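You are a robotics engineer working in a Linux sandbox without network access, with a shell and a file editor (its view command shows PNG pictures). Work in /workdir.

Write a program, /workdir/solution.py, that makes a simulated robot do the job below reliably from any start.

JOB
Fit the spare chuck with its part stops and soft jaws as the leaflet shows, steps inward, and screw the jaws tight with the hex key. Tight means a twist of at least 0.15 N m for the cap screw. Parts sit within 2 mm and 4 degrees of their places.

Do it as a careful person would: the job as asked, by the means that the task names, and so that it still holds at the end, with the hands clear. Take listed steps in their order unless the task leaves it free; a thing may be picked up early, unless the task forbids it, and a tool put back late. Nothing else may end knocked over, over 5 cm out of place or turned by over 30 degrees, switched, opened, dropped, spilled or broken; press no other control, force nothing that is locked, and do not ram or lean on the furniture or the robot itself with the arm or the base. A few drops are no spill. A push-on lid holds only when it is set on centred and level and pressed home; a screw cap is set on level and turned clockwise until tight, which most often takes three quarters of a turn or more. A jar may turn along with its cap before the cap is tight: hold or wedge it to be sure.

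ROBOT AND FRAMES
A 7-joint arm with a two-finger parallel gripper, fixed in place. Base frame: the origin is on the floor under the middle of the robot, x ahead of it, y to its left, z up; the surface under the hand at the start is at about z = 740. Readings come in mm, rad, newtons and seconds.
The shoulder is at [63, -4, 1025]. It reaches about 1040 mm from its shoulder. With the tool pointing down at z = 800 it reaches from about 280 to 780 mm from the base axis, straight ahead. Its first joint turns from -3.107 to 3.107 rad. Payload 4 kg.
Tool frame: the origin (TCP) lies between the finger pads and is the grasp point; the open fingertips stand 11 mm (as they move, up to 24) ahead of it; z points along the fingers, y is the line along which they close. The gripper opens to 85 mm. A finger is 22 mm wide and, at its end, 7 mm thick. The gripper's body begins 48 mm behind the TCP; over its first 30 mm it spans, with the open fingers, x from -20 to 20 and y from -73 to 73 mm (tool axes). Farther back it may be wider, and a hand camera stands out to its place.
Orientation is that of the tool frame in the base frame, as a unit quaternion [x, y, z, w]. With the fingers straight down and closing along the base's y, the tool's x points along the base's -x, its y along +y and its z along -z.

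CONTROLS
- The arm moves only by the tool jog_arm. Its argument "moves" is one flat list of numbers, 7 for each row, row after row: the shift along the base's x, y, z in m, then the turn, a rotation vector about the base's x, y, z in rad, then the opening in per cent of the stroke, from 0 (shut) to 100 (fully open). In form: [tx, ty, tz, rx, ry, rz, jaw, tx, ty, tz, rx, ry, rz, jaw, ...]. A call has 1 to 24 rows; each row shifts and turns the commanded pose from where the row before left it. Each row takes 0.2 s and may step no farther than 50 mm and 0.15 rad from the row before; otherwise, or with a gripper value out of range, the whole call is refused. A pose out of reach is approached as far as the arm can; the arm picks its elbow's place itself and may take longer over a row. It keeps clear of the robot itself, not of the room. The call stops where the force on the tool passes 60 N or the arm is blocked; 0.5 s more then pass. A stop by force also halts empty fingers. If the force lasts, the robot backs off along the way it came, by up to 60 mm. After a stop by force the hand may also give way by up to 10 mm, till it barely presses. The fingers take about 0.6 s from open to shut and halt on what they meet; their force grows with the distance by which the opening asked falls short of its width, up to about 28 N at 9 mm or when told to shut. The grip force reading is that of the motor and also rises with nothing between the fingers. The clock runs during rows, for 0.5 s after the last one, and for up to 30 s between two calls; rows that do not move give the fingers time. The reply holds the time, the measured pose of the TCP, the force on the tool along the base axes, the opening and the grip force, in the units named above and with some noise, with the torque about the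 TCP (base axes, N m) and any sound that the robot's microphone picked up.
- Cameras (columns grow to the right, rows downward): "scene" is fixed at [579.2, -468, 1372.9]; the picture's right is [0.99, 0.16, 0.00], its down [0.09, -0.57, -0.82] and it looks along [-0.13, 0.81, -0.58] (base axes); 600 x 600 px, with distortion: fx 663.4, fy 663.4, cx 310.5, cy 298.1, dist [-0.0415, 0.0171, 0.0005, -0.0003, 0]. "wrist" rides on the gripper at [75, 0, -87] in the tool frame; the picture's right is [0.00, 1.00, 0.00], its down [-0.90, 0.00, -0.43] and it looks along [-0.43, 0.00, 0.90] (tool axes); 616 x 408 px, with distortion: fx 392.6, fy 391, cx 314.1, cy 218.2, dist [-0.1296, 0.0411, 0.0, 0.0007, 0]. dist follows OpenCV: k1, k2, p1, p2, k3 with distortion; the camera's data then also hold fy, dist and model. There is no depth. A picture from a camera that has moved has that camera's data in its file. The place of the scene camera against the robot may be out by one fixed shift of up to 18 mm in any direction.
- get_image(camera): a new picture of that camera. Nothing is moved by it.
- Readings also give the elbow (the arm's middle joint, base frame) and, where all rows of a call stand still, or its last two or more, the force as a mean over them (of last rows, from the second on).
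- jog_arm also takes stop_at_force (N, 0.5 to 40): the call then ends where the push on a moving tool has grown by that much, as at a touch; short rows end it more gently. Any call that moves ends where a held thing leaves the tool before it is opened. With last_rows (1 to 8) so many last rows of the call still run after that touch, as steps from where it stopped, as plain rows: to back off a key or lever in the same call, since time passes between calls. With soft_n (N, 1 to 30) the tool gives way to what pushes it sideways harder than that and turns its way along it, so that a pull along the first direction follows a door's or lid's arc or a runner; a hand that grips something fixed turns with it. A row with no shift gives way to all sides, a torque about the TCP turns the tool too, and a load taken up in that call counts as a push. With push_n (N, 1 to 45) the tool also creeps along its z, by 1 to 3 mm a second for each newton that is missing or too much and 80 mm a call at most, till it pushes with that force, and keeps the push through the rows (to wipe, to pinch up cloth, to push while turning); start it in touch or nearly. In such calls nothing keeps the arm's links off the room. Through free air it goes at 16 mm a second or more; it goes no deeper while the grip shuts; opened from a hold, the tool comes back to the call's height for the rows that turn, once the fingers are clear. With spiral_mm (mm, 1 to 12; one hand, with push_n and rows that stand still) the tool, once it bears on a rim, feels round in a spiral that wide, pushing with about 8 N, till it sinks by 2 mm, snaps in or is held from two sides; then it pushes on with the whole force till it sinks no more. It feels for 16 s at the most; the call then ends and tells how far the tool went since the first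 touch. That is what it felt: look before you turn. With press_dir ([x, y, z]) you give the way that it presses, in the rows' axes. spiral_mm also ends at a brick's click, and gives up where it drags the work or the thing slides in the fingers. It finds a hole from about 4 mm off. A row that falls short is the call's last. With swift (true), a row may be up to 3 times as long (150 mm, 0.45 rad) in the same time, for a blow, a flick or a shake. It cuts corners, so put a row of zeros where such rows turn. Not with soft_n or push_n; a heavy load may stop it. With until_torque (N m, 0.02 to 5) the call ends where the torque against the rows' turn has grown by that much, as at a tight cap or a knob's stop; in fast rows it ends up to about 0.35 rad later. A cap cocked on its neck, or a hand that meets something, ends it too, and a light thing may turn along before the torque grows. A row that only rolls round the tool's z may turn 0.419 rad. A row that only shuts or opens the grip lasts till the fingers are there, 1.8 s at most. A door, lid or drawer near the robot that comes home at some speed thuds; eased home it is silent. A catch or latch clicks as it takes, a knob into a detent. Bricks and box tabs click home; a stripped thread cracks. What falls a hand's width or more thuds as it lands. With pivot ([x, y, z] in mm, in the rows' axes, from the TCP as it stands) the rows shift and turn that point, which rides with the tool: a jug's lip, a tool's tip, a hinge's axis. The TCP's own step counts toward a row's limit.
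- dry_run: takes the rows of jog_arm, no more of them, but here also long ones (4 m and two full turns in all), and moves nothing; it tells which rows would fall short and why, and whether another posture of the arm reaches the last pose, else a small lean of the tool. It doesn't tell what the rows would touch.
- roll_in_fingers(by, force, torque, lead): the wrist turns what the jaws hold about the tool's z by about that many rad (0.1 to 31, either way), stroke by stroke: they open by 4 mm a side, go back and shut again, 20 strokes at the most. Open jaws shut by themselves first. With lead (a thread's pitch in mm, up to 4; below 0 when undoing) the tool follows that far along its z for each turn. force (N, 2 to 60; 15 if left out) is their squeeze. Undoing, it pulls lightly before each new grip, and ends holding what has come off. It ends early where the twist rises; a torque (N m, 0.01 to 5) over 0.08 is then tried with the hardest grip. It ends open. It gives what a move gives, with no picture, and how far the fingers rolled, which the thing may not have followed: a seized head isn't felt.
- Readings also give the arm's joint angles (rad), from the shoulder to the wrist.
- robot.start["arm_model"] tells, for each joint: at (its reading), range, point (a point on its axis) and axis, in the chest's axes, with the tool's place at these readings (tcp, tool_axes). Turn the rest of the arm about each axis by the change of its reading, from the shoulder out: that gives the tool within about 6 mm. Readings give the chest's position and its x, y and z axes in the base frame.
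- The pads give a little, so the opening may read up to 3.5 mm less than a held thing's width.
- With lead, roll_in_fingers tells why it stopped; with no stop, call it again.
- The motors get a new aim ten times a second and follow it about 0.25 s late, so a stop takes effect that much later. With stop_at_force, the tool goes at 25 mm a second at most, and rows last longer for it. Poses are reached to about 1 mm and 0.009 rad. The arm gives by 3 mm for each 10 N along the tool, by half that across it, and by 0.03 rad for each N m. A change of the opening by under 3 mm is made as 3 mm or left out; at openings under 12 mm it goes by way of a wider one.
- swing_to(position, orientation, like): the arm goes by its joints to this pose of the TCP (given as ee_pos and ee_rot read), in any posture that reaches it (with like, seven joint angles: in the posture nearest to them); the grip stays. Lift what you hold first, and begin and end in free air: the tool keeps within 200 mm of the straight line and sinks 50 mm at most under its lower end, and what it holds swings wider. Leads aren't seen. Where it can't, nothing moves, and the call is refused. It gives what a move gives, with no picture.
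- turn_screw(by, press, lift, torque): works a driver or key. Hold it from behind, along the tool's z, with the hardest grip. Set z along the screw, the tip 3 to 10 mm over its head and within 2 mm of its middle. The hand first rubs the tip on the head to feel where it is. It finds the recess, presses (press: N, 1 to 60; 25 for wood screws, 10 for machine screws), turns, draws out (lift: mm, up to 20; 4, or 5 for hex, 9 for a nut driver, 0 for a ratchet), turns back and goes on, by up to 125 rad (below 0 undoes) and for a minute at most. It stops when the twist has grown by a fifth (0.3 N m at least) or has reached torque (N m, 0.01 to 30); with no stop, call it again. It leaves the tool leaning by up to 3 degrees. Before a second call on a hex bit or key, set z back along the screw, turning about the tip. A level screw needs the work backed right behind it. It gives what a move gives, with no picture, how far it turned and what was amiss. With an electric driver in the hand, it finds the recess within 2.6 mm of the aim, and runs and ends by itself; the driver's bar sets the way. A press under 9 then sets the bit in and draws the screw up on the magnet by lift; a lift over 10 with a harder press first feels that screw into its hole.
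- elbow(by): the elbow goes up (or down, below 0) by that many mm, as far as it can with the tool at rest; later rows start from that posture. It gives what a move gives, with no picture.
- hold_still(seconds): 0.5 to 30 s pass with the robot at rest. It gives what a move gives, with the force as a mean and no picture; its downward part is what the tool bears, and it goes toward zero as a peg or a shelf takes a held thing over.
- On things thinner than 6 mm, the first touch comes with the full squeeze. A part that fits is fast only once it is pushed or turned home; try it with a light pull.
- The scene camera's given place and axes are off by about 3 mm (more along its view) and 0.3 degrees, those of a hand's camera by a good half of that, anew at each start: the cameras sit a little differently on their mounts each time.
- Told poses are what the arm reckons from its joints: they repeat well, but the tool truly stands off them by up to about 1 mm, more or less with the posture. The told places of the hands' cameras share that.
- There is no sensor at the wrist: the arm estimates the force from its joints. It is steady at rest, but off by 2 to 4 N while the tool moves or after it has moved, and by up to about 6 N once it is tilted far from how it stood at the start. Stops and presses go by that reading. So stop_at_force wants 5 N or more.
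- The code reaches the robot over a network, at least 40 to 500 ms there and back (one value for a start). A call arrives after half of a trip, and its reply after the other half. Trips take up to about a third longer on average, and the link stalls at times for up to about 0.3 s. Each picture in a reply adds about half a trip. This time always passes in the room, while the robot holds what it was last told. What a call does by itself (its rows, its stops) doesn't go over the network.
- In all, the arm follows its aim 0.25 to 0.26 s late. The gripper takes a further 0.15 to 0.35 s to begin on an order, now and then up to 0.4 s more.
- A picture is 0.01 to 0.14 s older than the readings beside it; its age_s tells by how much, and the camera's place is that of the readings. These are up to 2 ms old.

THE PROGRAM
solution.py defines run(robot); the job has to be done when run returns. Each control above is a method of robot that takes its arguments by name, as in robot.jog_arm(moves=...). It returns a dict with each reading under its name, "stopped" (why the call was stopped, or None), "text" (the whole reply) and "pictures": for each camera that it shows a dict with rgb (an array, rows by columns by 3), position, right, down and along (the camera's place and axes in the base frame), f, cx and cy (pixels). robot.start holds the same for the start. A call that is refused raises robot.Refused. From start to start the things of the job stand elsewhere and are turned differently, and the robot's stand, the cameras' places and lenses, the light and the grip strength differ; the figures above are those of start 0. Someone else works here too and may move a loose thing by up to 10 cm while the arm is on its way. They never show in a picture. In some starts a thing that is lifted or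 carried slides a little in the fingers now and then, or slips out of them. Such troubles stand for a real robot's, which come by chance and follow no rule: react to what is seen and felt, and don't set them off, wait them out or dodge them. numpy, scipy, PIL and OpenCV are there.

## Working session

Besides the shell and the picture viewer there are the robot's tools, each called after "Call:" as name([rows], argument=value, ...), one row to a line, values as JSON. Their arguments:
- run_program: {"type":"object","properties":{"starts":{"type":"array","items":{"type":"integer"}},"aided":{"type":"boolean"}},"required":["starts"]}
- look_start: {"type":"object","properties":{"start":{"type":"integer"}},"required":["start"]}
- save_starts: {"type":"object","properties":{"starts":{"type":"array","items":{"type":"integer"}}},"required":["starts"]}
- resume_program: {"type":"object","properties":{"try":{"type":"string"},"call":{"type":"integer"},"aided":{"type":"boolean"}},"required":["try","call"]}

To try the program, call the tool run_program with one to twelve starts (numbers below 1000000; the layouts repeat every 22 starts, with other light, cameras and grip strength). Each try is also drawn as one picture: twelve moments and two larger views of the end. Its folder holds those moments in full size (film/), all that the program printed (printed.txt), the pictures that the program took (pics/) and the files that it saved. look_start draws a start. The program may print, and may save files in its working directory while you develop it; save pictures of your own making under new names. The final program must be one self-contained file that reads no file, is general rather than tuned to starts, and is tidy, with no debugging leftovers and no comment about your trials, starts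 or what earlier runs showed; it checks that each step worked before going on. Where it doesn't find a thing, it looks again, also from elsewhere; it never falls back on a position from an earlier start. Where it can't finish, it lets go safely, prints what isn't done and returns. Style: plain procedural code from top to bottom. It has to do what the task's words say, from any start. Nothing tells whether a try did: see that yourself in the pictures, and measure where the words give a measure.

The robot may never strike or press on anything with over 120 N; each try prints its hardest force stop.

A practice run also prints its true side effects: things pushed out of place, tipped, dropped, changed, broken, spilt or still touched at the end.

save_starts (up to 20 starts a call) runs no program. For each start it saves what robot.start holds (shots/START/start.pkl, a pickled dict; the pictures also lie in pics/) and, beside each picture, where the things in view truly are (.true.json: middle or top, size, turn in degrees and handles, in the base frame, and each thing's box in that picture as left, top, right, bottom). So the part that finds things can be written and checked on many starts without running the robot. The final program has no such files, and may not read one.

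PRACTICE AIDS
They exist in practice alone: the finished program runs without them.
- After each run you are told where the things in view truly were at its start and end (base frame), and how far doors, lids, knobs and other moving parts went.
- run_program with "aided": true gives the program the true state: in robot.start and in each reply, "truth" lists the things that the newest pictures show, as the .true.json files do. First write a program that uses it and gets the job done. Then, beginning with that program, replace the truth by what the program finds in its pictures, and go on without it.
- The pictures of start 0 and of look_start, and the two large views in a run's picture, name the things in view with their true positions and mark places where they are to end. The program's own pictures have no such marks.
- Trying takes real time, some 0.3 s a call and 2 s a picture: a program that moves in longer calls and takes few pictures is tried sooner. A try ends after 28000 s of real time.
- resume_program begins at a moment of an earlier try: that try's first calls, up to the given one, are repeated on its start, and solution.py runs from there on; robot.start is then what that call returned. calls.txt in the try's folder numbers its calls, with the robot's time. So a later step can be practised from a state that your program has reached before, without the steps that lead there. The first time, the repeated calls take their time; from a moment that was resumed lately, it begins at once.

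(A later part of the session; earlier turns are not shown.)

```bash
cd /workdir && cat dev/p3_tumble.py dev/p4_arm.py dev/p5_survey.py
```

```text
# ---------------------------------------------------------------- finding a thing that has tumbled

# The 24 ways to turn a box onto a face, and the rounds of the search: poses kept, tries for each, blur, step.
FACES = np.array(sorted(Rotation.create_group('O').as_matrix(), key=np.trace, reverse=True))
ROUNDS = [(400, 12, 2.2, 3.0), (100, 25, 1.3, 2.0), (30, 50, 0.7, 1.2), (14, 60, 0.7, 0.6)]


@lru_cache(maxsize=None)
def wire_model(kind):
    """Rows along a kind's edges, about its middle: a point, the stretch of edge that it stands for,
    the normals of the two faces there, and for a rod's sides the offset across the line of sight."""
    rows = []
    for part, other in zip(SHAPES[kind], SHAPES[kind][::-1]):
        centre, half, own = np.array(part[1:4]), np.array(part[4:]), []
        for along, a, b in [np.roll(np.eye(3), k, 0) for k in ([1] if part[0] == ROD else range(3))]:
            count = int(half @ along / 4.5) + 1
            stretch = 2 * along * half / count
            for p in centre + stretch * (np.arange(count)[:, None] - (count - 1) / 2):
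                if part[0] == ROD:
                    own += [np.r_[p, stretch, a, -a, s * half[0]] for s in (1, -1)]
                else:
                    own += [np.r_[p + half * (s * a + t * b), stretch, s * a, t * b, 0]
                            for s in (1, -1) for t in (1, -1)]
        if part[0] == ROD:
            own += [np.r_[centre + half * (out + s * UP), np.cross(UP, out) * half * np.pi / 3, out, s * UP, 0]
                    for s in (1, -1) for out in map(heading, np.arange(6) * np.pi / 3)]
        rows += [row for row in own if max(np.abs(row[:3] - other[1:4]) - other[4:]) > 0.1]
    return (np.array(rows) - np.r_[centre_of(kind), np.zeros(10)]).astype(np.float32)


def relief(job, area):
    """A map of how high the known things stand, with the recess in the middle of the chuck."""
    x0, y0, cell, columns, rows = area
    heights = np.full((rows, columns), job['top'], np.float32)
    hulls = [apply(thing['T'], corners(part)) for thing in job['things'] for part in SHAPES[thing['kind']]
             if thing['kind'] not in ('leaflet', 'wall')]
    for points in sorted(hulls, key=lambda points: points[:, 2].max()) + [apply(job['chuck']['T'], corners(RECESS))]:
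        paint_hull(heights, (points[:, :2] - (x0, y0)) / cell, points[:, 2].max())
    return cv2.erode(heights, np.ones((3, 3)))


def cells(layer, area, spots):
    """A map's values at these spots, which are given as x + iy."""
    x0, y0, cell, columns, rows = area
    i = np.clip((spots.real - x0) / cell + 0.5, 0, columns - 1).astype(np.int32)
    return layer.take(i + columns * np.clip((spots.imag - y0) / cell + 0.5, 0, rows - 1).astype(np.int32))


def hovering(kind, turns, places, heights, area):
    """How far a thing stays above the relief, for many poses of its middle at once."""
    hull = np.vstack([skin(part, 14) for part in SHAPES[kind]]) - centre_of(kind)
    points = turns.astype(np.float32) @ hull.T.astype(np.float32) + places[:, :, None].astype(np.float32)
    return (points[:, 2] - cells(heights, area, points[:, 0] + 1j * points[:, 1])).min(1)


def edge_views(pics, area, z, softness):
    """For each picture: the camera's place, and its blurred edge directions on a level map at height z."""
    views = []
    for pic in pics:
        uv = plan_grid(pic, area, z)
        field = edge_field([sample(pic['shade'], uv), 0.7 * sample(pic['warm'], uv)], 0.025)
        field *= sample(pic['open'], uv) > 0.99
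        real, imag = (blur(a, softness) - 0.7 * blur(a, 2.5 * softness + 1) for a in (field.real, field.imag))
        views.append({'eye': pic['pose'][:3, 3].astype(np.float32), 'area': area, 'z': np.float32(z),
                      'field': ((real + 1j * imag) * np.hypot(1, softness / 1.3)).astype(np.complex64)})
    return views


def wire_scores(kind, turns, places, views):
    """How well a thing's edges agree with the views, for many poses of its middle at once."""
    model, R, total = wire_model(kind).T, turns.astype(np.float32), 0
    for view in views:
        eye = view['eye']
        ray = places.astype(np.float32) - eye
        slope, drop = ((ray[:, 0] + 1j * ray[:, 1]) / ray[:, 2])[:, None], view['z'] - eye[2]
        onto_map = (R[:, 0] + 1j * R[:, 1] - slope * R[:, 2]) * (drop / ray[:, 2:])
        back = -np.einsum('nij,ni->nj', R, ray)
        side = (onto_map[:, 0] * back[:, 1] - onto_map[:, 1] * back[:, 0]) / (np.hypot(back[:, 0], back[:, 1]) + 1e-3)
        offset = (onto_map @ model[:3] + side[:, None] * model[12]) * (1 / (1 + R[:, 2] / ray[:, 2:] @ model[:3]))
        found = cells(view['field'], view['area'], np.complex64(eye[0] + 1j * eye[1]) + slope * drop + offset)
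        stretch = onto_map @ model[3:6]
        length, shown = np.abs(stretch) + 1e-3, np.maximum(back @ model[6:9], back @ model[9:12]) >= 0
        total -= (shown * (found * (stretch * stretch).conj()).real / length).sum(1) / (shown * length).sum(1)
    return total / len(views)


def tumbles(job, kind, pics, spot, margin):
    """Poses near the spot, in any turn, that suit the pictures: many are tried, and the best of them refined."""
    random, area, count = job['random'], area_round([spot], margin + 70, 1.0), 2000
    heights, views = relief(job, area), edge_views(pics, area, spot[2], ROUNDS[0][2])
    batches = []
    for _ in range(int(margin ** 2 / 70) + 20):
        tilts = random.normal(size=(count, 3)) * FLAT * random.choice([0.03, 0.2, 0.5], (count, 1))
        turns = Rotation.from_rotvec(UP * random.uniform(-np.pi, np.pi, (count, 1))) * Rotation.from_rotvec(tilts)
        turns = turns.as_matrix() @ FACES[random.integers(24, size=count)]
        places = spot + random.uniform(-margin, margin, (count, 3))
        places[:, 2] -= hovering(kind, turns, places, heights, area) + random.choice([0, 0, 0, 4], count)
        scores = wire_scores(kind, turns, places, views)
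        best = np.argsort(-scores)[:100]
        batches.append((turns[best], places[best], scores[best]))
    turns, places, scores = map(np.concatenate, zip(*batches))
    for keep, tries, softness, step in ROUNDS:
        best = np.argsort(-scores)
        first = np.unique(np.round(np.c_[places / 10, turns[:, :, 2]][best]), axis=0, return_index=True)[1]
        best, views = best[np.sort(first)[:keep]], edge_views(pics, area, spot[2], softness)
        turns, places, count = turns[best], places[best], len(best) * tries
        for _ in range(4):
            changed = np.arange(count) % tries > 0
            moves = random.normal(size=(count, 6)) * random.uniform(0.2, 1, (count, 1)) * step * changed[:, None]
            flips = FACES[random.integers(24, size=count) * (random.random(count) < 0.15) * changed]
            turns = Rotation.from_rotvec(moves[:, 3:] / 17).as_matrix() @ np.repeat(turns, tries, 0) @ flips
            places = np.repeat(places, tries, 0) + moves[:, :3]
            scores = wire_scores(kind, turns, places, views)
            scores -= 0.15 * ramp(np.abs(hovering(kind, turns, places, heights, area) + 2), 5, 15)
            best = scores.reshape(-1, tries).argmax(1) + np.arange(0, count, tries)
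            turns, places, scores = turns[best], places[best], scores[best]
    return [{'kind': kind, 'T': frame(p, R) @ frame(-centre_of(kind))} for p, R in zip(places, turns)]


def flipped(thing):
    """The thing turned end for end and, a jaw, rolled onto its other sides."""
    about = frame(centre_of(thing['kind']))
    turns = [R for R in FACES if abs(R[0, 0]) > 0.5] if thing['kind'] == 'jaw' else [np.eye(3), rot_y(np.pi)]
    return [dict(thing, T=thing['T'] @ about @ frame(0, R) @ inverse(about)) for R in turns]


def ranked(job, things, pics):
    """These guesses fitted to the pictures and scored, the best first. A thing that is truly there scores near 1."""
    solid, found = obstacles(job), []
    for thing in things:
        thing = fit(thing, pics, solid, [1.5, 1.5, 1.5, 0.06, 0.06, 0.06], (5, 3, 3))
        (score, views), spot = agreement(thing, pics, solid), middle(thing)
        wires = wire_scores(thing['kind'], thing['T'][None, :3, :3], spot[None],
                            edge_views(pics, area_round([spot], 75, 1.0), spot[2], 0.7))[0]
        if clash(thing, solids([other for other in job['things'] if other is not job['chuck']])) < 4.5:
            found.append(dict(thing, score=wires + 0.6 * score * min(views, 1)))
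    return sorted(found, key=lambda thing: -thing['score'])


# ---------------------------------------------------------------- the arm's reach and room

SHOULDER = np.array([60.0, 0.0, 1025.0])
UPPER_ARM, FOREARM, HAND = 420.9, 314.4, 309.5
MAST = np.array([-56.0, 165.0])
REACH, FULL_OPENING = 729.0, 85.0


def tool_at(q):
    upper = rot_z(q[0]) @ rot_y(q[1])
    fore = upper @ rot_z(-q[2]) @ rot_y(q[3])
    hand = fore @ rot_z(-q[4]) @ rot_y(q[5]) @ rot_z(np.pi - q[6])
    return frame(SHOULDER + upper @ [0, -11.8, UPPER_ARM] + fore @ [0, 12.8, FOREARM] + HAND * hand[:, 2], hand)


def span(T):
    """How far the wrist is from the shoulder."""
    return np.linalg.norm(backed(T, HAND)[:3, 3] - SHOULDER)


def outward(point):
    return bearing(point - SHOULDER)


def posture(T, near=None):
    """The easiest elbow-up joint angles for this tool pose, as (cost, angles); the cost is inf out of reach."""
    wrist, length = backed(T, HAND)[:3, 3] - SHOULDER, span(T)
    best = (np.inf, None)
    if not 270 < length < REACH:
        return best
    q4 = np.arccos((length ** 2 - UPPER_ARM ** 2 - FOREARM ** 2) / (2 * UPPER_ARM * FOREARM))
    along = wrist / length
    above = unit(UP - along * along[2])
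    beside = np.array([-along[1], along[0], 0]) / np.hypot(along[0], along[1])
    lift = np.arcsin(FOREARM * np.sin(q4) / length)
    for swivel in (0, -0.25, 0.25, -0.5, 0.5, -0.8, 0.8):
        cost = abs(swivel) + max(length - 695, 0) / 25 + max(380 - length, 0) / 50
        if cost >= best[0]:
            break
        upper = along * np.cos(lift) + np.sin(lift) * (above * np.cos(swivel) + beside * np.sin(swivel))
        q1, q2 = bearing(upper), np.arccos(upper[2])
        if upper[:2] @ along[:2] < 0:
            q1, q2 = wrap(q1 + np.pi), -q2
        A = rot_z(q1) @ rot_y(q2)
        q3 = -bearing(A.T @ (wrist - UPPER_ARM * upper))
        M = (A @ rot_z(-q3) @ rot_y(q4)).T @ T[:3, :3] @ rot_z(np.pi)
        q5, q6, q7 = -bearing(M[:, 2]), np.arccos(np.clip(M[2, 2], -1, 1)), -np.arctan2(M[2, 1], -M[2, 0])
        if abs(q5) > np.pi / 2:
            q5, q6, q7 = wrap(q5 + np.pi), -q6, wrap(q7 + np.pi)
        q = np.array([q1, q2, q3, q4, q5, q6, q7])
        elbow = UPPER_ARM * upper
        links = SHOULDER + np.vstack([np.linspace(0 * elbow, elbow, 8), np.linspace(elbow, wrist, 8)])
        if abs(q6) > 1.95 or abs(q7) > 2.85 or np.linalg.norm(links[:, :2] - MAST, axis=1).min() < 114:
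            continue
        cost += 3 * max(0.35 - abs(q6), 0) + 2 * max(abs(q7) - 2.5, 0) + 0.3 * max(abs(q3) - 0.6, 0)
        cost += 0 if near is None else 0.7 * np.abs(q - near).max()
        if cost < best[0]:
            best = (cost, q)
    return best


@lru_cache(maxsize=None)
def hand_skin(opening):
    return np.vstack([skin(part, 4 if part[4] < 12 else 6) for part in finger_parts(opening)]
                     + [skin(part, 12) for part in SHAPES['hand']])


def load_skin(kind, grip):
    return apply(grip, np.vstack([skin(part, 5) for part in SHAPES[kind]]))


def room(job, solid, T, points, boldness=1.0):
    """How far these points of a tool at T are from the solids, or from the table, which counts as boldness lower."""
    points = apply(T, points)
    height = points[:, 2].min() - job['top']
    return min(distance(solid, points).min(), height + boldness if height > 0.3 else 0.0)


def obstacles(job, but=None):
    return solids([thing for thing in job['things'] if thing is not but and thing is not job['held']])


def forget(job, thing):
    job['things'] = [other for other in job['things'] if other is not thing]


# ---------------------------------------------------------------- moving

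def tool_pose(job):
    return frame(job['reading']['ee_pos'], Rotation.from_quat(job['reading']['ee_rot']).as_matrix())


def order(job, control, **arguments):
    """Give the robot one order, keep its reading and make sure that what it held is still in its fingers."""
    reading = job['reading'] = getattr(job['robot'], control)(**arguments)
    held = job['held']
    if held is not None:
        held['T'] = tool_pose(job) @ held['grip']
        if abs(reading['gripper_width'] - held['width']) > 3.5:
            job['held'] = None
            forget(job, held)
            raise RuntimeError(f"the {held['kind']} slipped")
    return reading['stopped']


def follow(job, path, **options):
    """Jog through these poses, one a row, and keep track of the pose that the arm aims at. Tells why it stopped."""
    jaw = 100 * job['opening'] / FULL_OPENING
    for first in range(0, len(path), 24):
        poses = [job['aim']] + path[first:first + 24]
        rows = [np.r_[(b[:3, 3] - a[:3, 3]) / 1000, turn_between(a, b), jaw] for a, b in zip(poses, poses[1:])]
        job['aim'] = poses[-1]
        stopped = order(job, 'jog_arm', moves=np.ravel(rows).tolist(), **options)
        if stopped:
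            here, passed = tool_pose(job), [T for a, b in zip(poses, poses[1:]) for T in line(a, b, 0.2, 0.005)]
            job['aim'] = min(passed, key=lambda T: unlike(T, here, 100))
            return stopped
    return None


def line(a, b, step, turn_step=0.1):
    """Poses in even steps from a to b."""
    shift, turn = b[:3, 3] - a[:3, 3], turn_between(a, b)
    count = int(max(np.linalg.norm(shift) / step, np.linalg.norm(turn) / turn_step)) + 1
    return [frame(a[:3, 3] + k / count * shift, rot(k / count * turn) @ a[:3, :3]) for k in range(1, count + 1)]


def jog(job, goal, step=20.0):
    """Move the tool in a straight line through free air."""
    for _ in range(2):
        stopped = follow(job, line(job['aim'], goal, step) + [goal])
        miss = apart_in_space(tool_pose(job), goal)
        if stopped and miss > 8:
            job['aim'] = tool_pose(job)
            raise RuntimeError(f'the arm stopped: {stopped}')
        if miss < 1.8:
            return
        job['aim'] = tool_pose(job)


def feel(job, goal, force=7.0, step=3.0):
    """Move the tool slowly toward the goal until it touches something. Returns how far short it stays."""
    follow(job, line(job['aim'], goal, step) + [goal], stop_at_force=force)
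    return apart_in_space(tool_pose(job), goal)


def set_fingers(job, opening):
    if opening != job['opening']:
        job['opening'] = opening
        follow(job, [job['aim']])


def raised(q, rise):
    """A posture like q with the tool higher, and nearer to the robot where the reach asks for that."""
    T = tool_at(q)
    for pull in range(0, 200, 25):
        higher = posture(shifted(T, rise * UP - pull * heading(outward(T[:3, 3]))), q)[1]
        if higher is not None:
            return higher
    return q


def between(a, b, step):
    return list(np.linspace(a, b, int(np.abs(b - a).max() / step) + 2)[1:])


def route(job, end):
    """Postures that lead from the present one to end with the hand and its load clear of everything."""
    start, held, solid = np.array(job['reading']['joint angles']), job['held'], obstacles(job)
    points = hand_skin(round(job['reading']['gripper_width']))[::2]
    if held is not None:
        points = np.vstack([points, load_skin(held['kind'], held['grip'])])
    needed = min(22, *[room(job, solid, tool_at(q), points) - 2 for q in (start, end)])
    routes = []
    for rise in (0, 40, 90, 160, 240):
        stations = [start, raised(start, rise), raised(end, rise), end] if rise else [start, end]
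        path = [q for a, b in zip(stations, stations[1:]) for q in between(a, b, 0.04)]
        routes.append((min(room(job, solid, tool_at(q), points) for q in path), stations))
        if routes[-1][0] >= needed:
            break
    gap, stations = max(routes, key=lambda r: r[0])
    if gap < min(needed, 5):
        raise RuntimeError('no clear way for the hand')
    return stations


def swings(stations, most_tilt):
    """The route cut into short swings."""
    for a, b in zip(stations, stations[1:]):
        downs = np.array([tool_at(q)[2, :3] for q in np.linspace(a, b, 15)])
        tilt = np.linalg.norm(np.diff(downs, axis=0), axis=1).sum()
        yield from np.linspace(a, b, int(max(tilt / most_tilt, abs(b[0] - a[0]) / 0.8)) + 2)[1:]


def travel(job, goal):
    """Take the hand through free air to a pose that is itself in free air."""
    end = posture(goal)[1]
    if end is None:
        raise RuntimeError('out of reach')
    path = list(swings(route(job, end), 0.33 if job['held'] else 1.2))
    for q in path:
        T = goal if q is path[-1] else tool_at(q)
        before, job['aim'] = job['aim'], T
        try:
            if order(job, 'swing_to', position=T[:3, 3].tolist(), like=q.tolist(),
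                     orientation=Rotation.from_matrix(T[:3, :3]).as_quat().tolist()):
                job['aim'] = tool_pose(job)
        except job['robot'].Refused:
            job['aim'] = before
        if job['aim'] is not T:
            jog(job, T, 30)


# ---------------------------------------------------------------- looking round

CAMERA_LEAN = np.arcsin(0.4311)
TABLE_HEIGHT = 740.0


def look(job):
    """A picture from the hand's camera, taken at rest."""
    order(job, 'hold_still', seconds=0.5)
    shot = job['robot'].get_image(camera='wrist')['pictures']['wrist']
    return develop(shot, job['trim'], job['reading']['gripper_width'])


def look_at(job, target, away, yaw, slant=0.0):
    """A list with a picture of the target, taken as nearly as can be from that far away with its top toward yaw
    and its axis slanted that way from straight down; an empty one if the hand cannot get there."""
    options, solid = [], obstacles(job)
    for more in (0, -0.2, 0.2, -0.45, 0.45, 0.7):
        for turn in yaw + np.array([0, -0.5, 0.5, -1, 1, wrap(outward(target) - yaw)]):
            R = hand_axes(turn, CAMERA_LEAN + slant + more)
            T = frame(target - R @ (away * MOUNT[:3, 2] + MOUNT[:3, 3]), R)
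            options.append((posture(T)[0] + 3 * abs(more) + abs(turn - yaw), T))
    for cost, T in sorted(options, key=lambda option: option[0]):
        if cost < np.inf and room(job, solid, T, hand_skin(FULL_OPENING)) > 30:
            travel(job, T)
            return [look(job)]
    return []


def locate_chuck(job):
    """The chuck's rough pose: suggested by the scene camera or sought all round, and confirmed from above."""
    face = job['top'] + CHUCK_HEIGHT
    scene = develop(job['robot'].start['pictures']['scene'])
    spots = [T[:3, 3] for T in chuck_guesses(scene, face) if 250 < np.linalg.norm((T[:3, 3] - SHOULDER)[:2]) < 800]
    spots += [SHOULDER * FLAT + 540 * heading(a) + face * UP for a in (0, 0.6, 1.2, -0.6, -1.2, 0.3, 0.9, -0.3, -0.9)]
    for spot in spots:
        slant = np.arctan(max(np.linalg.norm((spot - SHOULDER)[:2]) - 480, 0) / 380)
        for pic in look_at(job, spot, 380 / np.cos(slant), outward(spot), slant):
            for guess in chuck_guesses(pic, face)[:2]:
                chuck, _ = calibrate(guess, job['trim'], [pic], (8, 5, 3))
                if chuck_agreement(pic, chuck) > 0.55:
                    pics = [pic] + look_at(job, chuck[:3, 3], 330, outward(chuck[:3, 3]))
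                    return square_to_plate(calibrate(chuck, job['trim'], pics, (6, 4, 3))[0], pics)
    raise RuntimeError('the chuck was not found')


def sweep(job, chuck, depths, sides):
    """Pictures from above a grid of spots that is laid out in the chuck's frame."""
    spots = [apply(chuck, [x, y, -CHUCK_HEIGHT]) for k, x in enumerate(depths) for y in sides[::(-1) ** k]]
    return [pic for spot in spots for pic in look_at(job, spot, 360, bearing(chuck[:3, 0]))]


def survey(job):
    """Find the chuck, calibrate the hand's camera on it, and find the table, the leaflet and all loose things."""
    set_fingers(job, FULL_OPENING)
    chuck = locate_chuck(job)
    pics = sweep(job, chuck, (85, -120), (420, 210, 0, -210, -420))
    job['things'] = find_leaflet(pics, chuck, job['top']) + chuck_things(chuck)
    views = [(260, 0, 0), (200, 1, 0), (220, 2, -CAMERA_LEAN), (220, 0, -CAMERA_LEAN), (220, -2, -CAMERA_LEAN)]
    close = [pic for away, turn, slant in views
             for pic in look_at(job, chuck[:3, 3], away, outward(chuck[:3, 3]) + turn, slant)]
    chuck, job['trim'] = calibrate(chuck, job['trim'], close + pics, (8, 6, 4, 2, 2))
    job['top'] = chuck[2, 3] - CHUCK_HEIGHT
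    job['table'] = table_outline(pics, chuck, job['top'])
    job['things'] = chuck_things(chuck) + find_leaflet(pics, chuck, job['top'])
    job['chuck'] = job['things'][0]
    job['things'] += find_all(job, pics + close[:1], job['things'], job['table'][:, 0], 0)
    depths = [((job['table'][:, 0] - chuck[:2, 3]) @ chuck[:2, 0]).max() - 40, 260]
    depths += [apply(inverse(chuck), middle(thing))[0] + 110 for thing in job['things'] if thing['kind'] in COUNTS]
    job['things'].append({'kind': 'wall', 'T': chuck @ frame([max(depths), 0, -CHUCK_HEIGHT])})
```

```bash
cd /workdir && cat dev/p6_plan.py dev/p8_screw.py dev/p9_job.py
```

```text
# ---------------------------------------------------------------- choosing grips

STANDOFF, RISE, DRAG = 70.0, 45.0, 40.0
# Where each kind may be gripped: the point between the pads, its width there, a cost, and the headings of the tool's x.
ACROSS, BY_ENDS = [rot_z(0), rot_z(np.pi)], [rot_z(np.pi / 2), rot_z(-np.pi / 2)]
GRIP_POINTS = {
    'stop': [((0, 0, 31), 16, 0, ACROSS[:1]), ((0, 0, 20.5), 41, 4, [LYING['stop'].T @ R for R in BY_ENDS])],
    'screw': [((0, 0, 39), 13, 0, ACROSS[:1]), ((0, 0, 22), 7.4, 3.5, ACROSS[:1]),
              ((0, 0, 21.7), 44, 3, [LYING['screw'].T @ R for R in BY_ENDS])],
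    'jaw': [((2, 0, 19), 26, 0, ACROSS), ((0, 0, 14), 56, 1.5, BY_ENDS)],
    'key': [((0, 0, 85.5), 16, 0, ACROSS), ((0, 0, 85.5), 70, 0.8, BY_ENDS)],
}
SPARE_POINTS = {
    'stop': [((0, 0, 19), 16, 0.5, ACROSS[:1]), ((0, 0, 36), 16, 0.5, ACROSS[:1]), ((0, 0, 5), 10, 1.5, ACROSS[:1])],
    'screw': [((0, 0, z), 7.4, cost, ACROSS[:1]) for z, cost in ((5, 2), (13, 1), (22, 0), (29, 0))],
    'jaw': [((x, 0, z), 26, 1.5, ACROSS) for x, z in ((-18, 11), (18, 9), (18, 21), (0, 9))]
           + [((x, y, 15), 30, 1, [ON_SIDE @ R for R in ACROSS]) for x in (-4, 18) for y in (-4, 4)],
    'key': [((x, 0, 85.5), 16, 1, ACROSS) for x in (-24, 24)]
           + [((0, 0, z), 6.5, 2.5, ACROSS + BY_ENDS) for z in (40, 60)]
           + [((x, 0, 85.5), 19, 1.5, [ON_SIDE @ R for R in ACROSS]) for x in (-24, 24)],
}
# Where that point may lie on the pads: along the tool's x, behind the fingertips, a cost.
PAD_SPOTS = [(0, 10, 0), (0, 5, 0.5), (7, 4, 0.7), (-7, 4, 0.7), (8.5, 2.5, 2), (-8.5, 2.5, 2)]
# For each block: what its holes take, their places along it, the height of their floors and their depth.
HOLES = {'key block': (['key'], [0], 6, 40), 'stop block': (['stop'], [-45.5, 0, 45.5], 9, 13),
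         'screw block': (['screw', 'key'], [-45.5, 0, 45.5], 6, 20)}
# How each kind may be set down on the table, and how one that has fallen may be, to right it by stages.
# A stop or the key that stands upside down is let go tipped, so that it lies down.
TIPPED = [rot([side * 3 * np.pi / 4, 0, 0]) for side in (1, -1)]
TABLE_TURNS = {'jaw': [np.eye(3)], 'screw': [LYING['screw']], 'stop': [], 'key': []}
FALLEN_TURNS = {'jaw': [np.eye(3), ON_SIDE, ON_SIDE.T, rot_y(np.pi / 2)], 'screw': [LYING['screw']],
                'stop': [LYING['stop'], TIPPED[0]], 'key': [LYING['key'], LYING['key'] @ rot_z(np.pi)] + TIPPED}
SPINS = np.array([frame(0, rot_z(k * np.pi / 12)) for k in range(24)])
TABLE = {'kind': 'table', 'T': np.eye(4)}


def make_hold(point, width, cost, turn, lean, x, back):
    tool = frame(point, turn @ hand_axes(0, lean)) @ frame([-x, 0, back - finger_tip(width)])
    return {'grip': inverse(tool), 'point': point, 'width': width, 'cost': cost, 'tight': False}


def holds_at(kind, points):
    """All ways to hold a thing of this kind at these points. A hold's grip is the thing's pose in the tool frame."""
    every = [make_hold(point, width, cost + more, turn, lean, x, back) for point, width, cost, turns in points
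             for turn in turns for lean in np.radians(np.arange(-165, 181, 15)) for x, back, more in PAD_SPOTS]
    body = solids([{'kind': 'hand', 'T': np.eye(4)}])
    return [hold for hold in every if distance(body, load_skin(kind, hold['grip'])).min() > 4
            and distance(solids([{'kind': kind, 'T': hold['grip']}]), hand_skin(hold['width'] + 2)).min() > 0.5]


@lru_cache(maxsize=None)
def holds(kind):
    return holds_at(kind, GRIP_POINTS[kind])


@lru_cache(maxsize=None)
def tight_holds(kind):
    """The holds for a tight spot: at more points, and with less room and more slant allowed."""
    return [dict(hold, tight=True) for hold in holds(kind) + holds_at(kind, SPARE_POINTS[kind])]


def driving_holds():
    """The holds on the ends of the key's handle, with its shaft along the tool's z and in the camera's view."""
    return [make_hold((0, 0, 85.5), 70, 0, turn, 0, 0, 26) for turn in BY_ENDS]


def tool_poses(kind, pose, hold):
    """The tool poses with level fingers that have this hold on a thing at that pose, each with a cost for its lean."""
    poses = pose @ SPINS[:24 if kind in ('stop', 'screw') else 1] @ inverse(hold['grip'])
    poses = poses[(np.abs(poses[:, 2, 1]) < (0.65 if hold['tight'] else 0.3)) & (poses[:, 2, 2] < 0.2)]
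    return list(zip(3 * (1 + poses[:, 2, 2]) + 5 * np.abs(poses[:, 2, 1]), poses))


def failures(job, T):
    """A cost for each time that a tool pose much like this one has not worked."""
    return 3 * sum(unlike(T, other, 50) < 20 for other in job['failed'])


def best_stance(job, solid, poses, hold, rise):
    """Of these tool poses, the best to come to along the fingers and to leave upward, or the other way round."""
    width, least, best = hold['width'], 0.5 if hold['tight'] else 1.5, {'cost': np.inf}
    options = []
    for cost, T in poses:
        stations = (shifted(T, rise * UP), backed(T, STANDOFF), T)
        if max(map(span, stations)) < REACH and room(job, solid, T, hand_skin(width)[::7], 7.0) > least:
            options.append((cost + failures(job, T) + max(posture(station)[0] for station in stations), T))
    for cost, T in sorted(options, key=lambda option: option[0]):
        for extra in (14, 8, 5) if hold['tight'] else (14, 8):
            if cost + 7 / extra - 0.5 >= best['cost']:
                break
            checks = [(backed(T, by), width + extra) for by in (0, 20, 45, STANDOFF)]
            checks += [(shifted(T, by * UP), width) for by in (0, 15, rise)]
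            gap = np.inf
            for pose, opening in checks:
                gap = min(gap, room(job, solid, pose, hand_skin(opening), 7.0)) if gap > least else gap
            total = cost + 7 / extra - 0.5 + max(8 - gap, 0) ** 2 / 20
            if gap > least and total < best['cost']:
                best = {'cost': total, 'T': T, 'opening': min(width + extra, FULL_OPENING)}
    return best


def make_seat(anchor, pose, depth, release=None):
    """A place for a thing: it is let go at the pose release, after sinking that deep, and then rests at the pose."""
    undo, release = inverse(anchor['T']), pose if release is None else release
    return {'anchor': anchor, 'rest': undo @ pose, 'release': undo @ release, 'depth': depth}


def seat_pose(seat, which='rest'):
    return seat['anchor']['T'] @ seat[which]


def plan_move(job, solid, part, seat, choices, memo):
    """The best of these holds for taking the part to the seat, with the stances at both ends.
    Without a seat the part is only taken; a part in the hand keeps its hold."""
    ends = [] if part is job['held'] else [(part['T'], part['seat']['depth'] if part.get('seat') else 0)]
    ends += [] if seat is None else [(seat_pose(seat, 'release'), seat['depth'])]
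    options = []
    for hold in [dict(part, cost=0, tight=True)] if part is job['held'] else choices:
        poses = [tool_poses(part['kind'], pose, hold) for pose, _ in ends]
        if poses and all(poses):
            options.append((hold['cost'] + sum(min(cost for cost, _ in some) for some in poses), hold, poses))
    best = {'cost': np.inf}
    for least, hold, poses in sorted(options, key=lambda option: option[0]):
        if least >= best['cost']:
            break
        cost, stances = hold['cost'], []
        for (pose, depth), some in zip(ends, poses):
            name, rise = (pose.tobytes(), hold['grip'].tobytes()), max(RISE, depth + 22)
            if cost < best['cost']:
                if name not in memo:
                    memo[name] = dict(best_stance(job, solid, some, hold, rise), rise=rise)
                cost, stances = cost + memo[name]['cost'], stances + [memo[name]]
        if cost < best['cost']:
            best = {'cost': cost, 'part': part, 'seat': seat, 'hold': hold, 'take': stances[0], 'put': stances[-1]}
    return best


def free_spots(job, solid, near, count):
    """Bare spots of the table within easy reach, as near as may be to that point."""
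    disc = np.array([r * heading(a) for r in (0, 30, 60) for a in np.arange(12) * np.pi / 6]) + 8 * UP
    spots = [SHOULDER * FLAT + r * heading(a) + job['top'] * UP
             for r in range(380, 640, 30) for a in np.arange(-2, 2, 0.05)]
    spots = [(np.linalg.norm(p - near) / 20 + abs(np.linalg.norm((p - SHOULDER)[:2]) - 480) / 15
              - min(distance(solid, p + disc).min(), 25), p) for p in spots if on_table(job, p, 70)]
    chosen = []
    for _, p in sorted(spots, key=lambda spot: spot[0]):
        fresh = all(np.linalg.norm(p - other) > 100 for other in chosen)
        if len(chosen) < count and fresh and distance(solid, p + disc).min() > 0:
            chosen.append(p)
    return chosen


def holes(job, kind):
    """The holes in the blocks that take this kind: the block, the middle of the hole's floor, and its depth."""
    for block in job['things']:
        kinds, places, floor, depth = HOLES.get(block['kind'], ([], [], 0, 0))
        if kind in kinds:
            yield from ((block, apply(block['T'], [x, 0, floor]), depth) for x in places)


def hole_seats(block, hole, depth, kind):
    """The ways to stand a thing in a block's hole. The key is loose in a screw's, so it is leant toward the robot."""
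    pivot, tilt = frame(hole + depth / 2 * UP), np.cross(heading(outward(hole)), UP)
    angles = (0.12, 0.05) if kind == 'key' and block['kind'] != 'key block' else (0, 0)
    rest, release = (pivot @ frame(0, rot(angle * tilt)) @ frame(-depth / 2 * UP) for angle in angles)
    return [make_seat(block, rest @ spin, depth, release @ spin) for spin in SPINS[::2 if kind == 'key' else 24]]


def table_seats(job, solid, part, turns):
    return [make_seat(TABLE, resting(part['kind'], spin[:3, :3] @ turn, spot)['T'], 0)
            for spot in free_spots(job, solid, part['T'][:3, 3], 2) for turn in turns for spin in SPINS[::2]]


def stopovers(job, solid, part):
    """Seats where a part can wait for a new grip: empty holes in the blocks, or bare table."""
    kind, seats = part['kind'], []
    for block, hole, depth in holes(job, kind):
        if distance(solid, (hole + (depth + 10) * UP)[None])[0] > 8 and np.linalg.norm(hole - part['T'][:3, 3]) > 20:
            seats += hole_seats(block, hole, depth, kind)
    return seats + table_seats(job, solid, part, (FALLEN_TURNS if part.get('fallen') else TABLE_TURNS)[kind])


def plan_stopover(job, solid, part, seat, choices):
    """The best move to a stopover from which the part can go on to the seat in one of these holds."""
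    best, memo = {'cost': np.inf}, {}
    for stopover in stopovers(job, solid, part):
        move = plan_move(job, solid, part, stopover, holds(part['kind']), memo)
        if move['cost'] < best['cost']:
            waiting = {'kind': part['kind'], 'T': seat_pose(stopover), 'seat': stopover}
            onward = plan_move(job, solid, waiting, seat, choices, memo)
            move['cost'] += min(onward['cost'], 30 - 10 * waiting['T'][2, 2])
            best = min(best, move, key=lambda m: m['cost'])
    return best


def plan_next(job, parts, seats, choices):
    """The next move toward having one of the parts on each of the seats. Its cost is inf if there is none."""
    memo, solid = {}, [obstacles(job, part) for part in parts]
    moves = [[plan_move(job, others, part, seat, choices, memo) for seat in seats]
             for part, others in zip(parts, solid)]
    costs = np.minimum([[move['cost'] for move in row] for row in moves], 12)
    pairs = sorted(zip(*linear_sum_assignment(costs)), key=lambda pair: costs[pair])
    i, k = pairs[0]
    if costs[i, k] < 6:
        return moves[i][k]
    detour = plan_stopover(job, solid[i], parts[i], seats[k], choices)
    return moves[i][k] if moves[i][k]['cost'] < detour['cost'] + 2 else detour


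def plan_drag(job, part):
    """How to slide a part into the open with the shut fingertips on its back: the tool's pose there, and the way.
    A screw is best drawn head first. Chance has a say, so that a way that did not work is not taken again and again."""
    solid, points = obstacles(job, part), load_skin(part['kind'], part['T'])
    central = points[np.linalg.norm((points - middle(part))[:, :2], axis=1) < 8]
    top, upper = middle(part) * FLAT + central[:, 2].max() * UP, points[points[:, 2] > points[:, 2].min() + 2]
    turns, options = bearing(part['T'][:3, 2]) + np.arange(12) * np.pi / 6, []
    for way in [heading(a) for a in turns if on_table(job, top + DRAG * heading(a), 30)]:
        gaps = np.array([distance(solid, upper + share * DRAG * way).min() for share in (0, 0.15, 0.3, 0.6, 1)])
        gain = np.minimum(gaps, 25).mean() / 2 + 4 * (way @ part['T'][:3, 2]) * (part['kind'] == 'screw')
        gain += job['random'].uniform(0, 5)
        if gaps.min() > min(gaps[0], 1) - 1:
            for yaw, lean in product(turns, (0, 0.3, 0.6, 0.9)):
                T = frame(top, hand_axes(yaw, lean)) @ frame([10 * (lean > 0), 0, -finger_tip(0)])
                options.append((posture(T)[0] + lean - gain, T, DRAG * way))
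    for cost, T, way in sorted(options, key=lambda option: option[0]):
        poses = [shifted(T, by) for by in (UP, way / 2, way, 20 * UP, RISE * UP)]
        gaps = [room(job, solid, pose, hand_skin(0)) for pose in poses]
        if cost < np.inf and min(gaps) > 0.5 and gaps[-1] > 5 and max(map(span, poses)) < REACH:
            return T, way
    raise RuntimeError(f"no way to get at the {part['kind']}")


# ---------------------------------------------------------------- tightening

PITCH, RUN, HEAD = 1.25, 7.0, 43.0
HALF_STROKE, SLACK, TIGHT = 2.6, 0.05, 0.6


def key_pose(job, axes, yaw, height, aside=0.0):
    """The tool pose that has the key's tip that high in the frame axes, turned by yaw about their z."""
    return axes @ frame(height * UP + aside, rot_z(yaw)) @ inverse(job['held']['grip'])


def key_state(job, axes, tool):
    """The yaw and the height of the key in the frame axes with the tool at that pose."""
    key = inverse(axes) @ tool @ job['held']['grip']
    return bearing(key[:3, 0]), key[2, 3]


def screw_axes(job, head):
    """A frame on a screw's head to turn the key in. At yaw 0 the wrist is in the middle of its range,
    and z leans toward the robot as far as the reach asks for."""
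    level = rot_z(outward(head) - bearing(job['held']['grip'][:3, 0]))
    for lean in np.arange(0, 0.09, 0.005):
        axes = frame(head, rot(lean * np.cross(heading(outward(head)), UP)) @ level)
        if max(span(key_pose(job, axes, yaw, 0)) for yaw in range(7)) < REACH - 6:
            break
    return axes


def touch_head(job, axes, yaw):
    """Lower the key until it stands in the socket, or on the head, from where it drops in as it turns."""
    jog(job, key_pose(job, axes, yaw, 4.5), 10)
    if not 1.2 < feel(job, key_pose(job, axes, yaw, -11), step=2.5) < 15:
        raise RuntimeError('the key met no screw')
    log('  peck', 0, round(key_state(job, axes, tool_pose(job))[1], 1))


def pull_tight(job, axes):
    """Turn on in small steps until the screw bears the twist, then ease off. Returns the twist that it bore."""
    yaw, height = key_state(job, axes, job['aim'])
    twists = []
    for turn in [-SLACK] + list(np.arange(0.05, min(0.72, yaw + 3.0), 0.05)):
        follow(job, [key_pose(job, axes, yaw - turn, height)] * 2)
        twists.append(job['reading']['torque'][2])
        if twists[-1] - twists[0] > TIGHT + 0.1:
            break
    follow(job, [key_pose(job, axes, yaw - turn + SLACK * 1.4, height)] * 2)
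    log('  twists', twists, job['reading']['torque'][2])
    return twists[-1] - job['reading']['torque'][2]


def draw_out(job, axes, yaw, height):
    """Lift the key out of the socket. A wedged key is gripped afresh, which takes the strain off it."""
    key, low = job['held'], key_pose(job, axes, yaw, height)
    for _ in range(3):
        follow(job, [low] + line(low, shifted(low, (20 - height) * axes[:3, 2]), 4))
        reached = tool_pose(job)
        log('  drawn', round(key_state(job, axes, reached)[1], 1), 'from', round(height, 1), job['reading']['force'])
        if key_state(job, axes, reached)[1] > 2:
            return
        follow(job, line(job['aim'], low, 4))
        job['held'] = None
        set_fingers(job, FULL_OPENING)
        job['aim'], low = tool_pose(job), reached
        jog(job, low, 4)
        set_fingers(job, 0.0)
        job['held'] = key
    let_go(job, FULL_OPENING)
    raise RuntimeError('the key sticks in the screw')


def tighten(job, seat):
    """Run a screw down stroke by stroke and pull it tight. Before each stroke the key is aimed by a picture."""
    key, head = job['held'], frame(HEAD * UP)
    axes, yaw = screw_axes(job, (seat_pose(seat) @ head)[:3, 3]), HALF_STROKE
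    travel(job, key_pose(job, axes, yaw, 20))
    for count in range(20):
        pics = [look(job)]
        check_grip(job, pics)
        if key['grip'][2, 2] > -0.99 or apply(key['grip'], key['point'])[2] > finger_tip(key['width']) - 10:
            raise RuntimeError('the key has shifted in the fingers')
        axes = screw_axes(job, (refit_anchor(job, job['chuck'], pics)['T'] @ seat['rest'] @ head)[:3, 3])
        log('  axes', axes[:3, 3], axes[:3, 2], 'grip', key['grip'][:3, 3], key['grip'][:3, 2])
        touch_head(job, axes, yaw)
        yaw, height = key_state(job, axes, job['aim'])
        wobble = 0.6 * (count % 4) * (seat['sunk'] >= RUN and height > -3)
        stroke = [key_pose(job, axes, y, height, wobble * heading(1.2 * y + count))
                  for y in np.linspace(yaw, -HALF_STROKE, 38)[1:]]
        stopped = follow(job, stroke, push_n=10, until_torque=0.4)
        log('  off', apply(inverse(axes), key['T'][:3, 3]), stopped)
        if np.linalg.norm(apply(inverse(axes), key['T'][:3, 3])[:2]) > 4:
            raise RuntimeError('the key ran off the screw')
        twist = pull_tight(job, axes) if stopped else 0.0
        tight = twist > TIGHT - 0.15
        end, height = key_state(job, axes, job['aim'])
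        run_in = RUN - seat['sunk'] if tight else min((yaw - end) * PITCH / (2 * np.pi), RUN - seat['sunk'])
        seat.update(sunk=seat['sunk'] + run_in, rest=shifted(seat['rest'], -run_in * UP))
        end += 0 if stopped else SLACK
        tr(job, 'tight', tight)
        draw_out(job, axes, end, height)
        if tight:
            seat['tight'] = True
            print(f'a screw is tight, at {twist:.2f} N m')
            return jog(job, key_pose(job, axes, end, 22))
        yaw = HALF_STROKE + 0.1 - (HALF_STROKE + 0.1 - end) % (np.pi / 3)
        follow(job, [job['aim'] @ frame(0, rot_z((end - yaw) * k / 13)) for k in range(1, 14)])
        jog(job, key_pose(job, axes, yaw, 20))
    raise RuntimeError('the screw does not come tight')


# ---------------------------------------------------------------- the job

# Each kind's seat on the chuck: its radius and height, the depth of the fit, and how far the part slides in by itself.
SEATS = {'stop': (-35.06, -13, 13, 0), 'jaw': (52.2, 6, 3.5, 0), 'screw': (52.05, 3, 20, 14)}


def take_stock(job):
    """Lay out the seats on the chuck, and see that all parts, the key and the blocks are known."""
    survey(job)
    chuck = job['chuck']
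    job['seats'] = {kind: [make_seat(chuck, chuck['T'] @ third @ frame([radius, 0, z]), depth,
                                     chuck['T'] @ third @ frame([radius, 0, z + slide])) for third in THIRDS]
                    for kind, (radius, z, depth, slide) in SEATS.items()}
    for seat in job['seats']['screw']:
        seat.update(sunk=0.0, tight=False)
    for thing in job['things']:
        lodge(job, thing)
        log(tell(thing), bool(thing['seat']))
    if missing(job):
        search(job, chuck['T'][:3, 3])
    job['key yaw'] = bearing(the_key(job)['T'][:3, 0])


def fit_parts(job, kinds):
    """Put a part on each of the chuck's seats for these kinds, in their order, and check the seats from three sides."""
    for _ in range(30):
        if not any(empty_seats(job, kind) for kind in kinds):
            restock(job, circle(job, apply(job['chuck']['T'], 20 * UP), 230, THREE_SIDES))
        kind = next((kind for kind in kinds if empty_seats(job, kind)), None)
        if kind is None:
            return
        loose = [part for part in of_kind(job, kind) if not on_chuck(part)]
        in_the_way = [part for part in loose if apart(frame(middle(part)), job['chuck']['T']) < 85]
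        if not loose:
            raise RuntimeError(f'a {kind} is missing')
        advance(job, in_the_way or loose, empty_seats(job, kind), holds(kind))
    raise RuntimeError('the parts do not stay in their places')


def the_key(job):
    if not of_kind(job, 'key') or not of_kind(job, 'key block'):
        raise RuntimeError('the key or its block is missing')
    return of_kind(job, 'key')[0]


def tighten_screws(job):
    """Get the key straight into the fingers, by way of stopovers if need be, and tighten each screw."""
    if any(empty_seats(job, kind) for kind in SEATS):
        fit_parts(job, list(SEATS))
    job['key out'] = True
    if not any(advance(job, [the_key(job)], [None], driving_holds()) for _ in range(6)):
        raise RuntimeError('no straight grip on the key')
    for seat in job['seats']['screw']:
        if not seat['tight']:
            milestone(job)
            tighten(job, seat)


def return_key(job):
    """Stand the key in its block, turned as it was found."""
    _, _, floor, depth = HOLES['key block']
    for _ in range(6):
        key, block = the_key(job), of_kind(job, 'key block')[0]
        home = make_seat(block, frame(apply(block['T'], floor * UP), rot_z(job['key yaw'])), depth)
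        if advance(job, [key], [home], holds('key')):
            job['key out'] = False
            return
    raise RuntimeError('the key does not get back to its block')


def clear_away(job):
    """Leave the hand empty, open and well above the table."""
    if job['held']:
        free_hand(job)
    spot = (job['chuck']['T'][:3, 3] - SHOULDER) * FLAT
    travel(job, frame(SHOULDER * FLAT + 430 * unit(spot) + (job['top'] + 260) * UP, hand_axes(bearing(spot))))
    set_fingers(job, FULL_OPENING)


def attempt(job, step, *arguments):
    """Do a step if it can be done, and tell whether it was."""
    try:
        step(job, *arguments)
        return True
    except Exception as trouble:
        print(f'given up: {trouble}')
        return False


def undone(job):
    if not job['seats']:
        return ['the chuck is not fitted']
    counts = {f'{kind}s not fitted': len(empty_seats(job, kind)) for kind in SEATS}
    counts['screws not tight'] = sum(not seat['tight'] for seat in job['seats']['screw'])
    counts['key not back in its block'] = int(job['key out'])
    return [f'{count} {what}' for what, count in counts.items() if count]


def run(robot):
    robot = wrap_robot(robot)
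    job = {'robot': robot, 'reading': robot.start, 'opening': FULL_OPENING, 'trim': np.eye(4), 'top': TABLE_HEIGHT,
           'things': [], 'held': None, 'seats': {}, 'failed': [], 'duds': [], 'key out': False,
           'random': np.random.default_rng(0)}
    job['aim'] = tool_pose(job)
    steps = [(fit_parts, list(SEATS)[:count]) for count in (1, 2, 3)] + [(tighten_screws,)]
    if attempt(job, take_stock) and not all(attempt(job, persist, *step) for step in steps):
        attempt(job, free_hand)
    if job['key out']:
        attempt(job, persist, return_key)
    if job['seats']:
        attempt(job, clear_away)
    print('not done: ' + ', '.join(undone(job)) if undone(job) else 'done')
    tr(job, 'end')
    log('END', job['reading']['t'], 'cpu', time.process_time())
```

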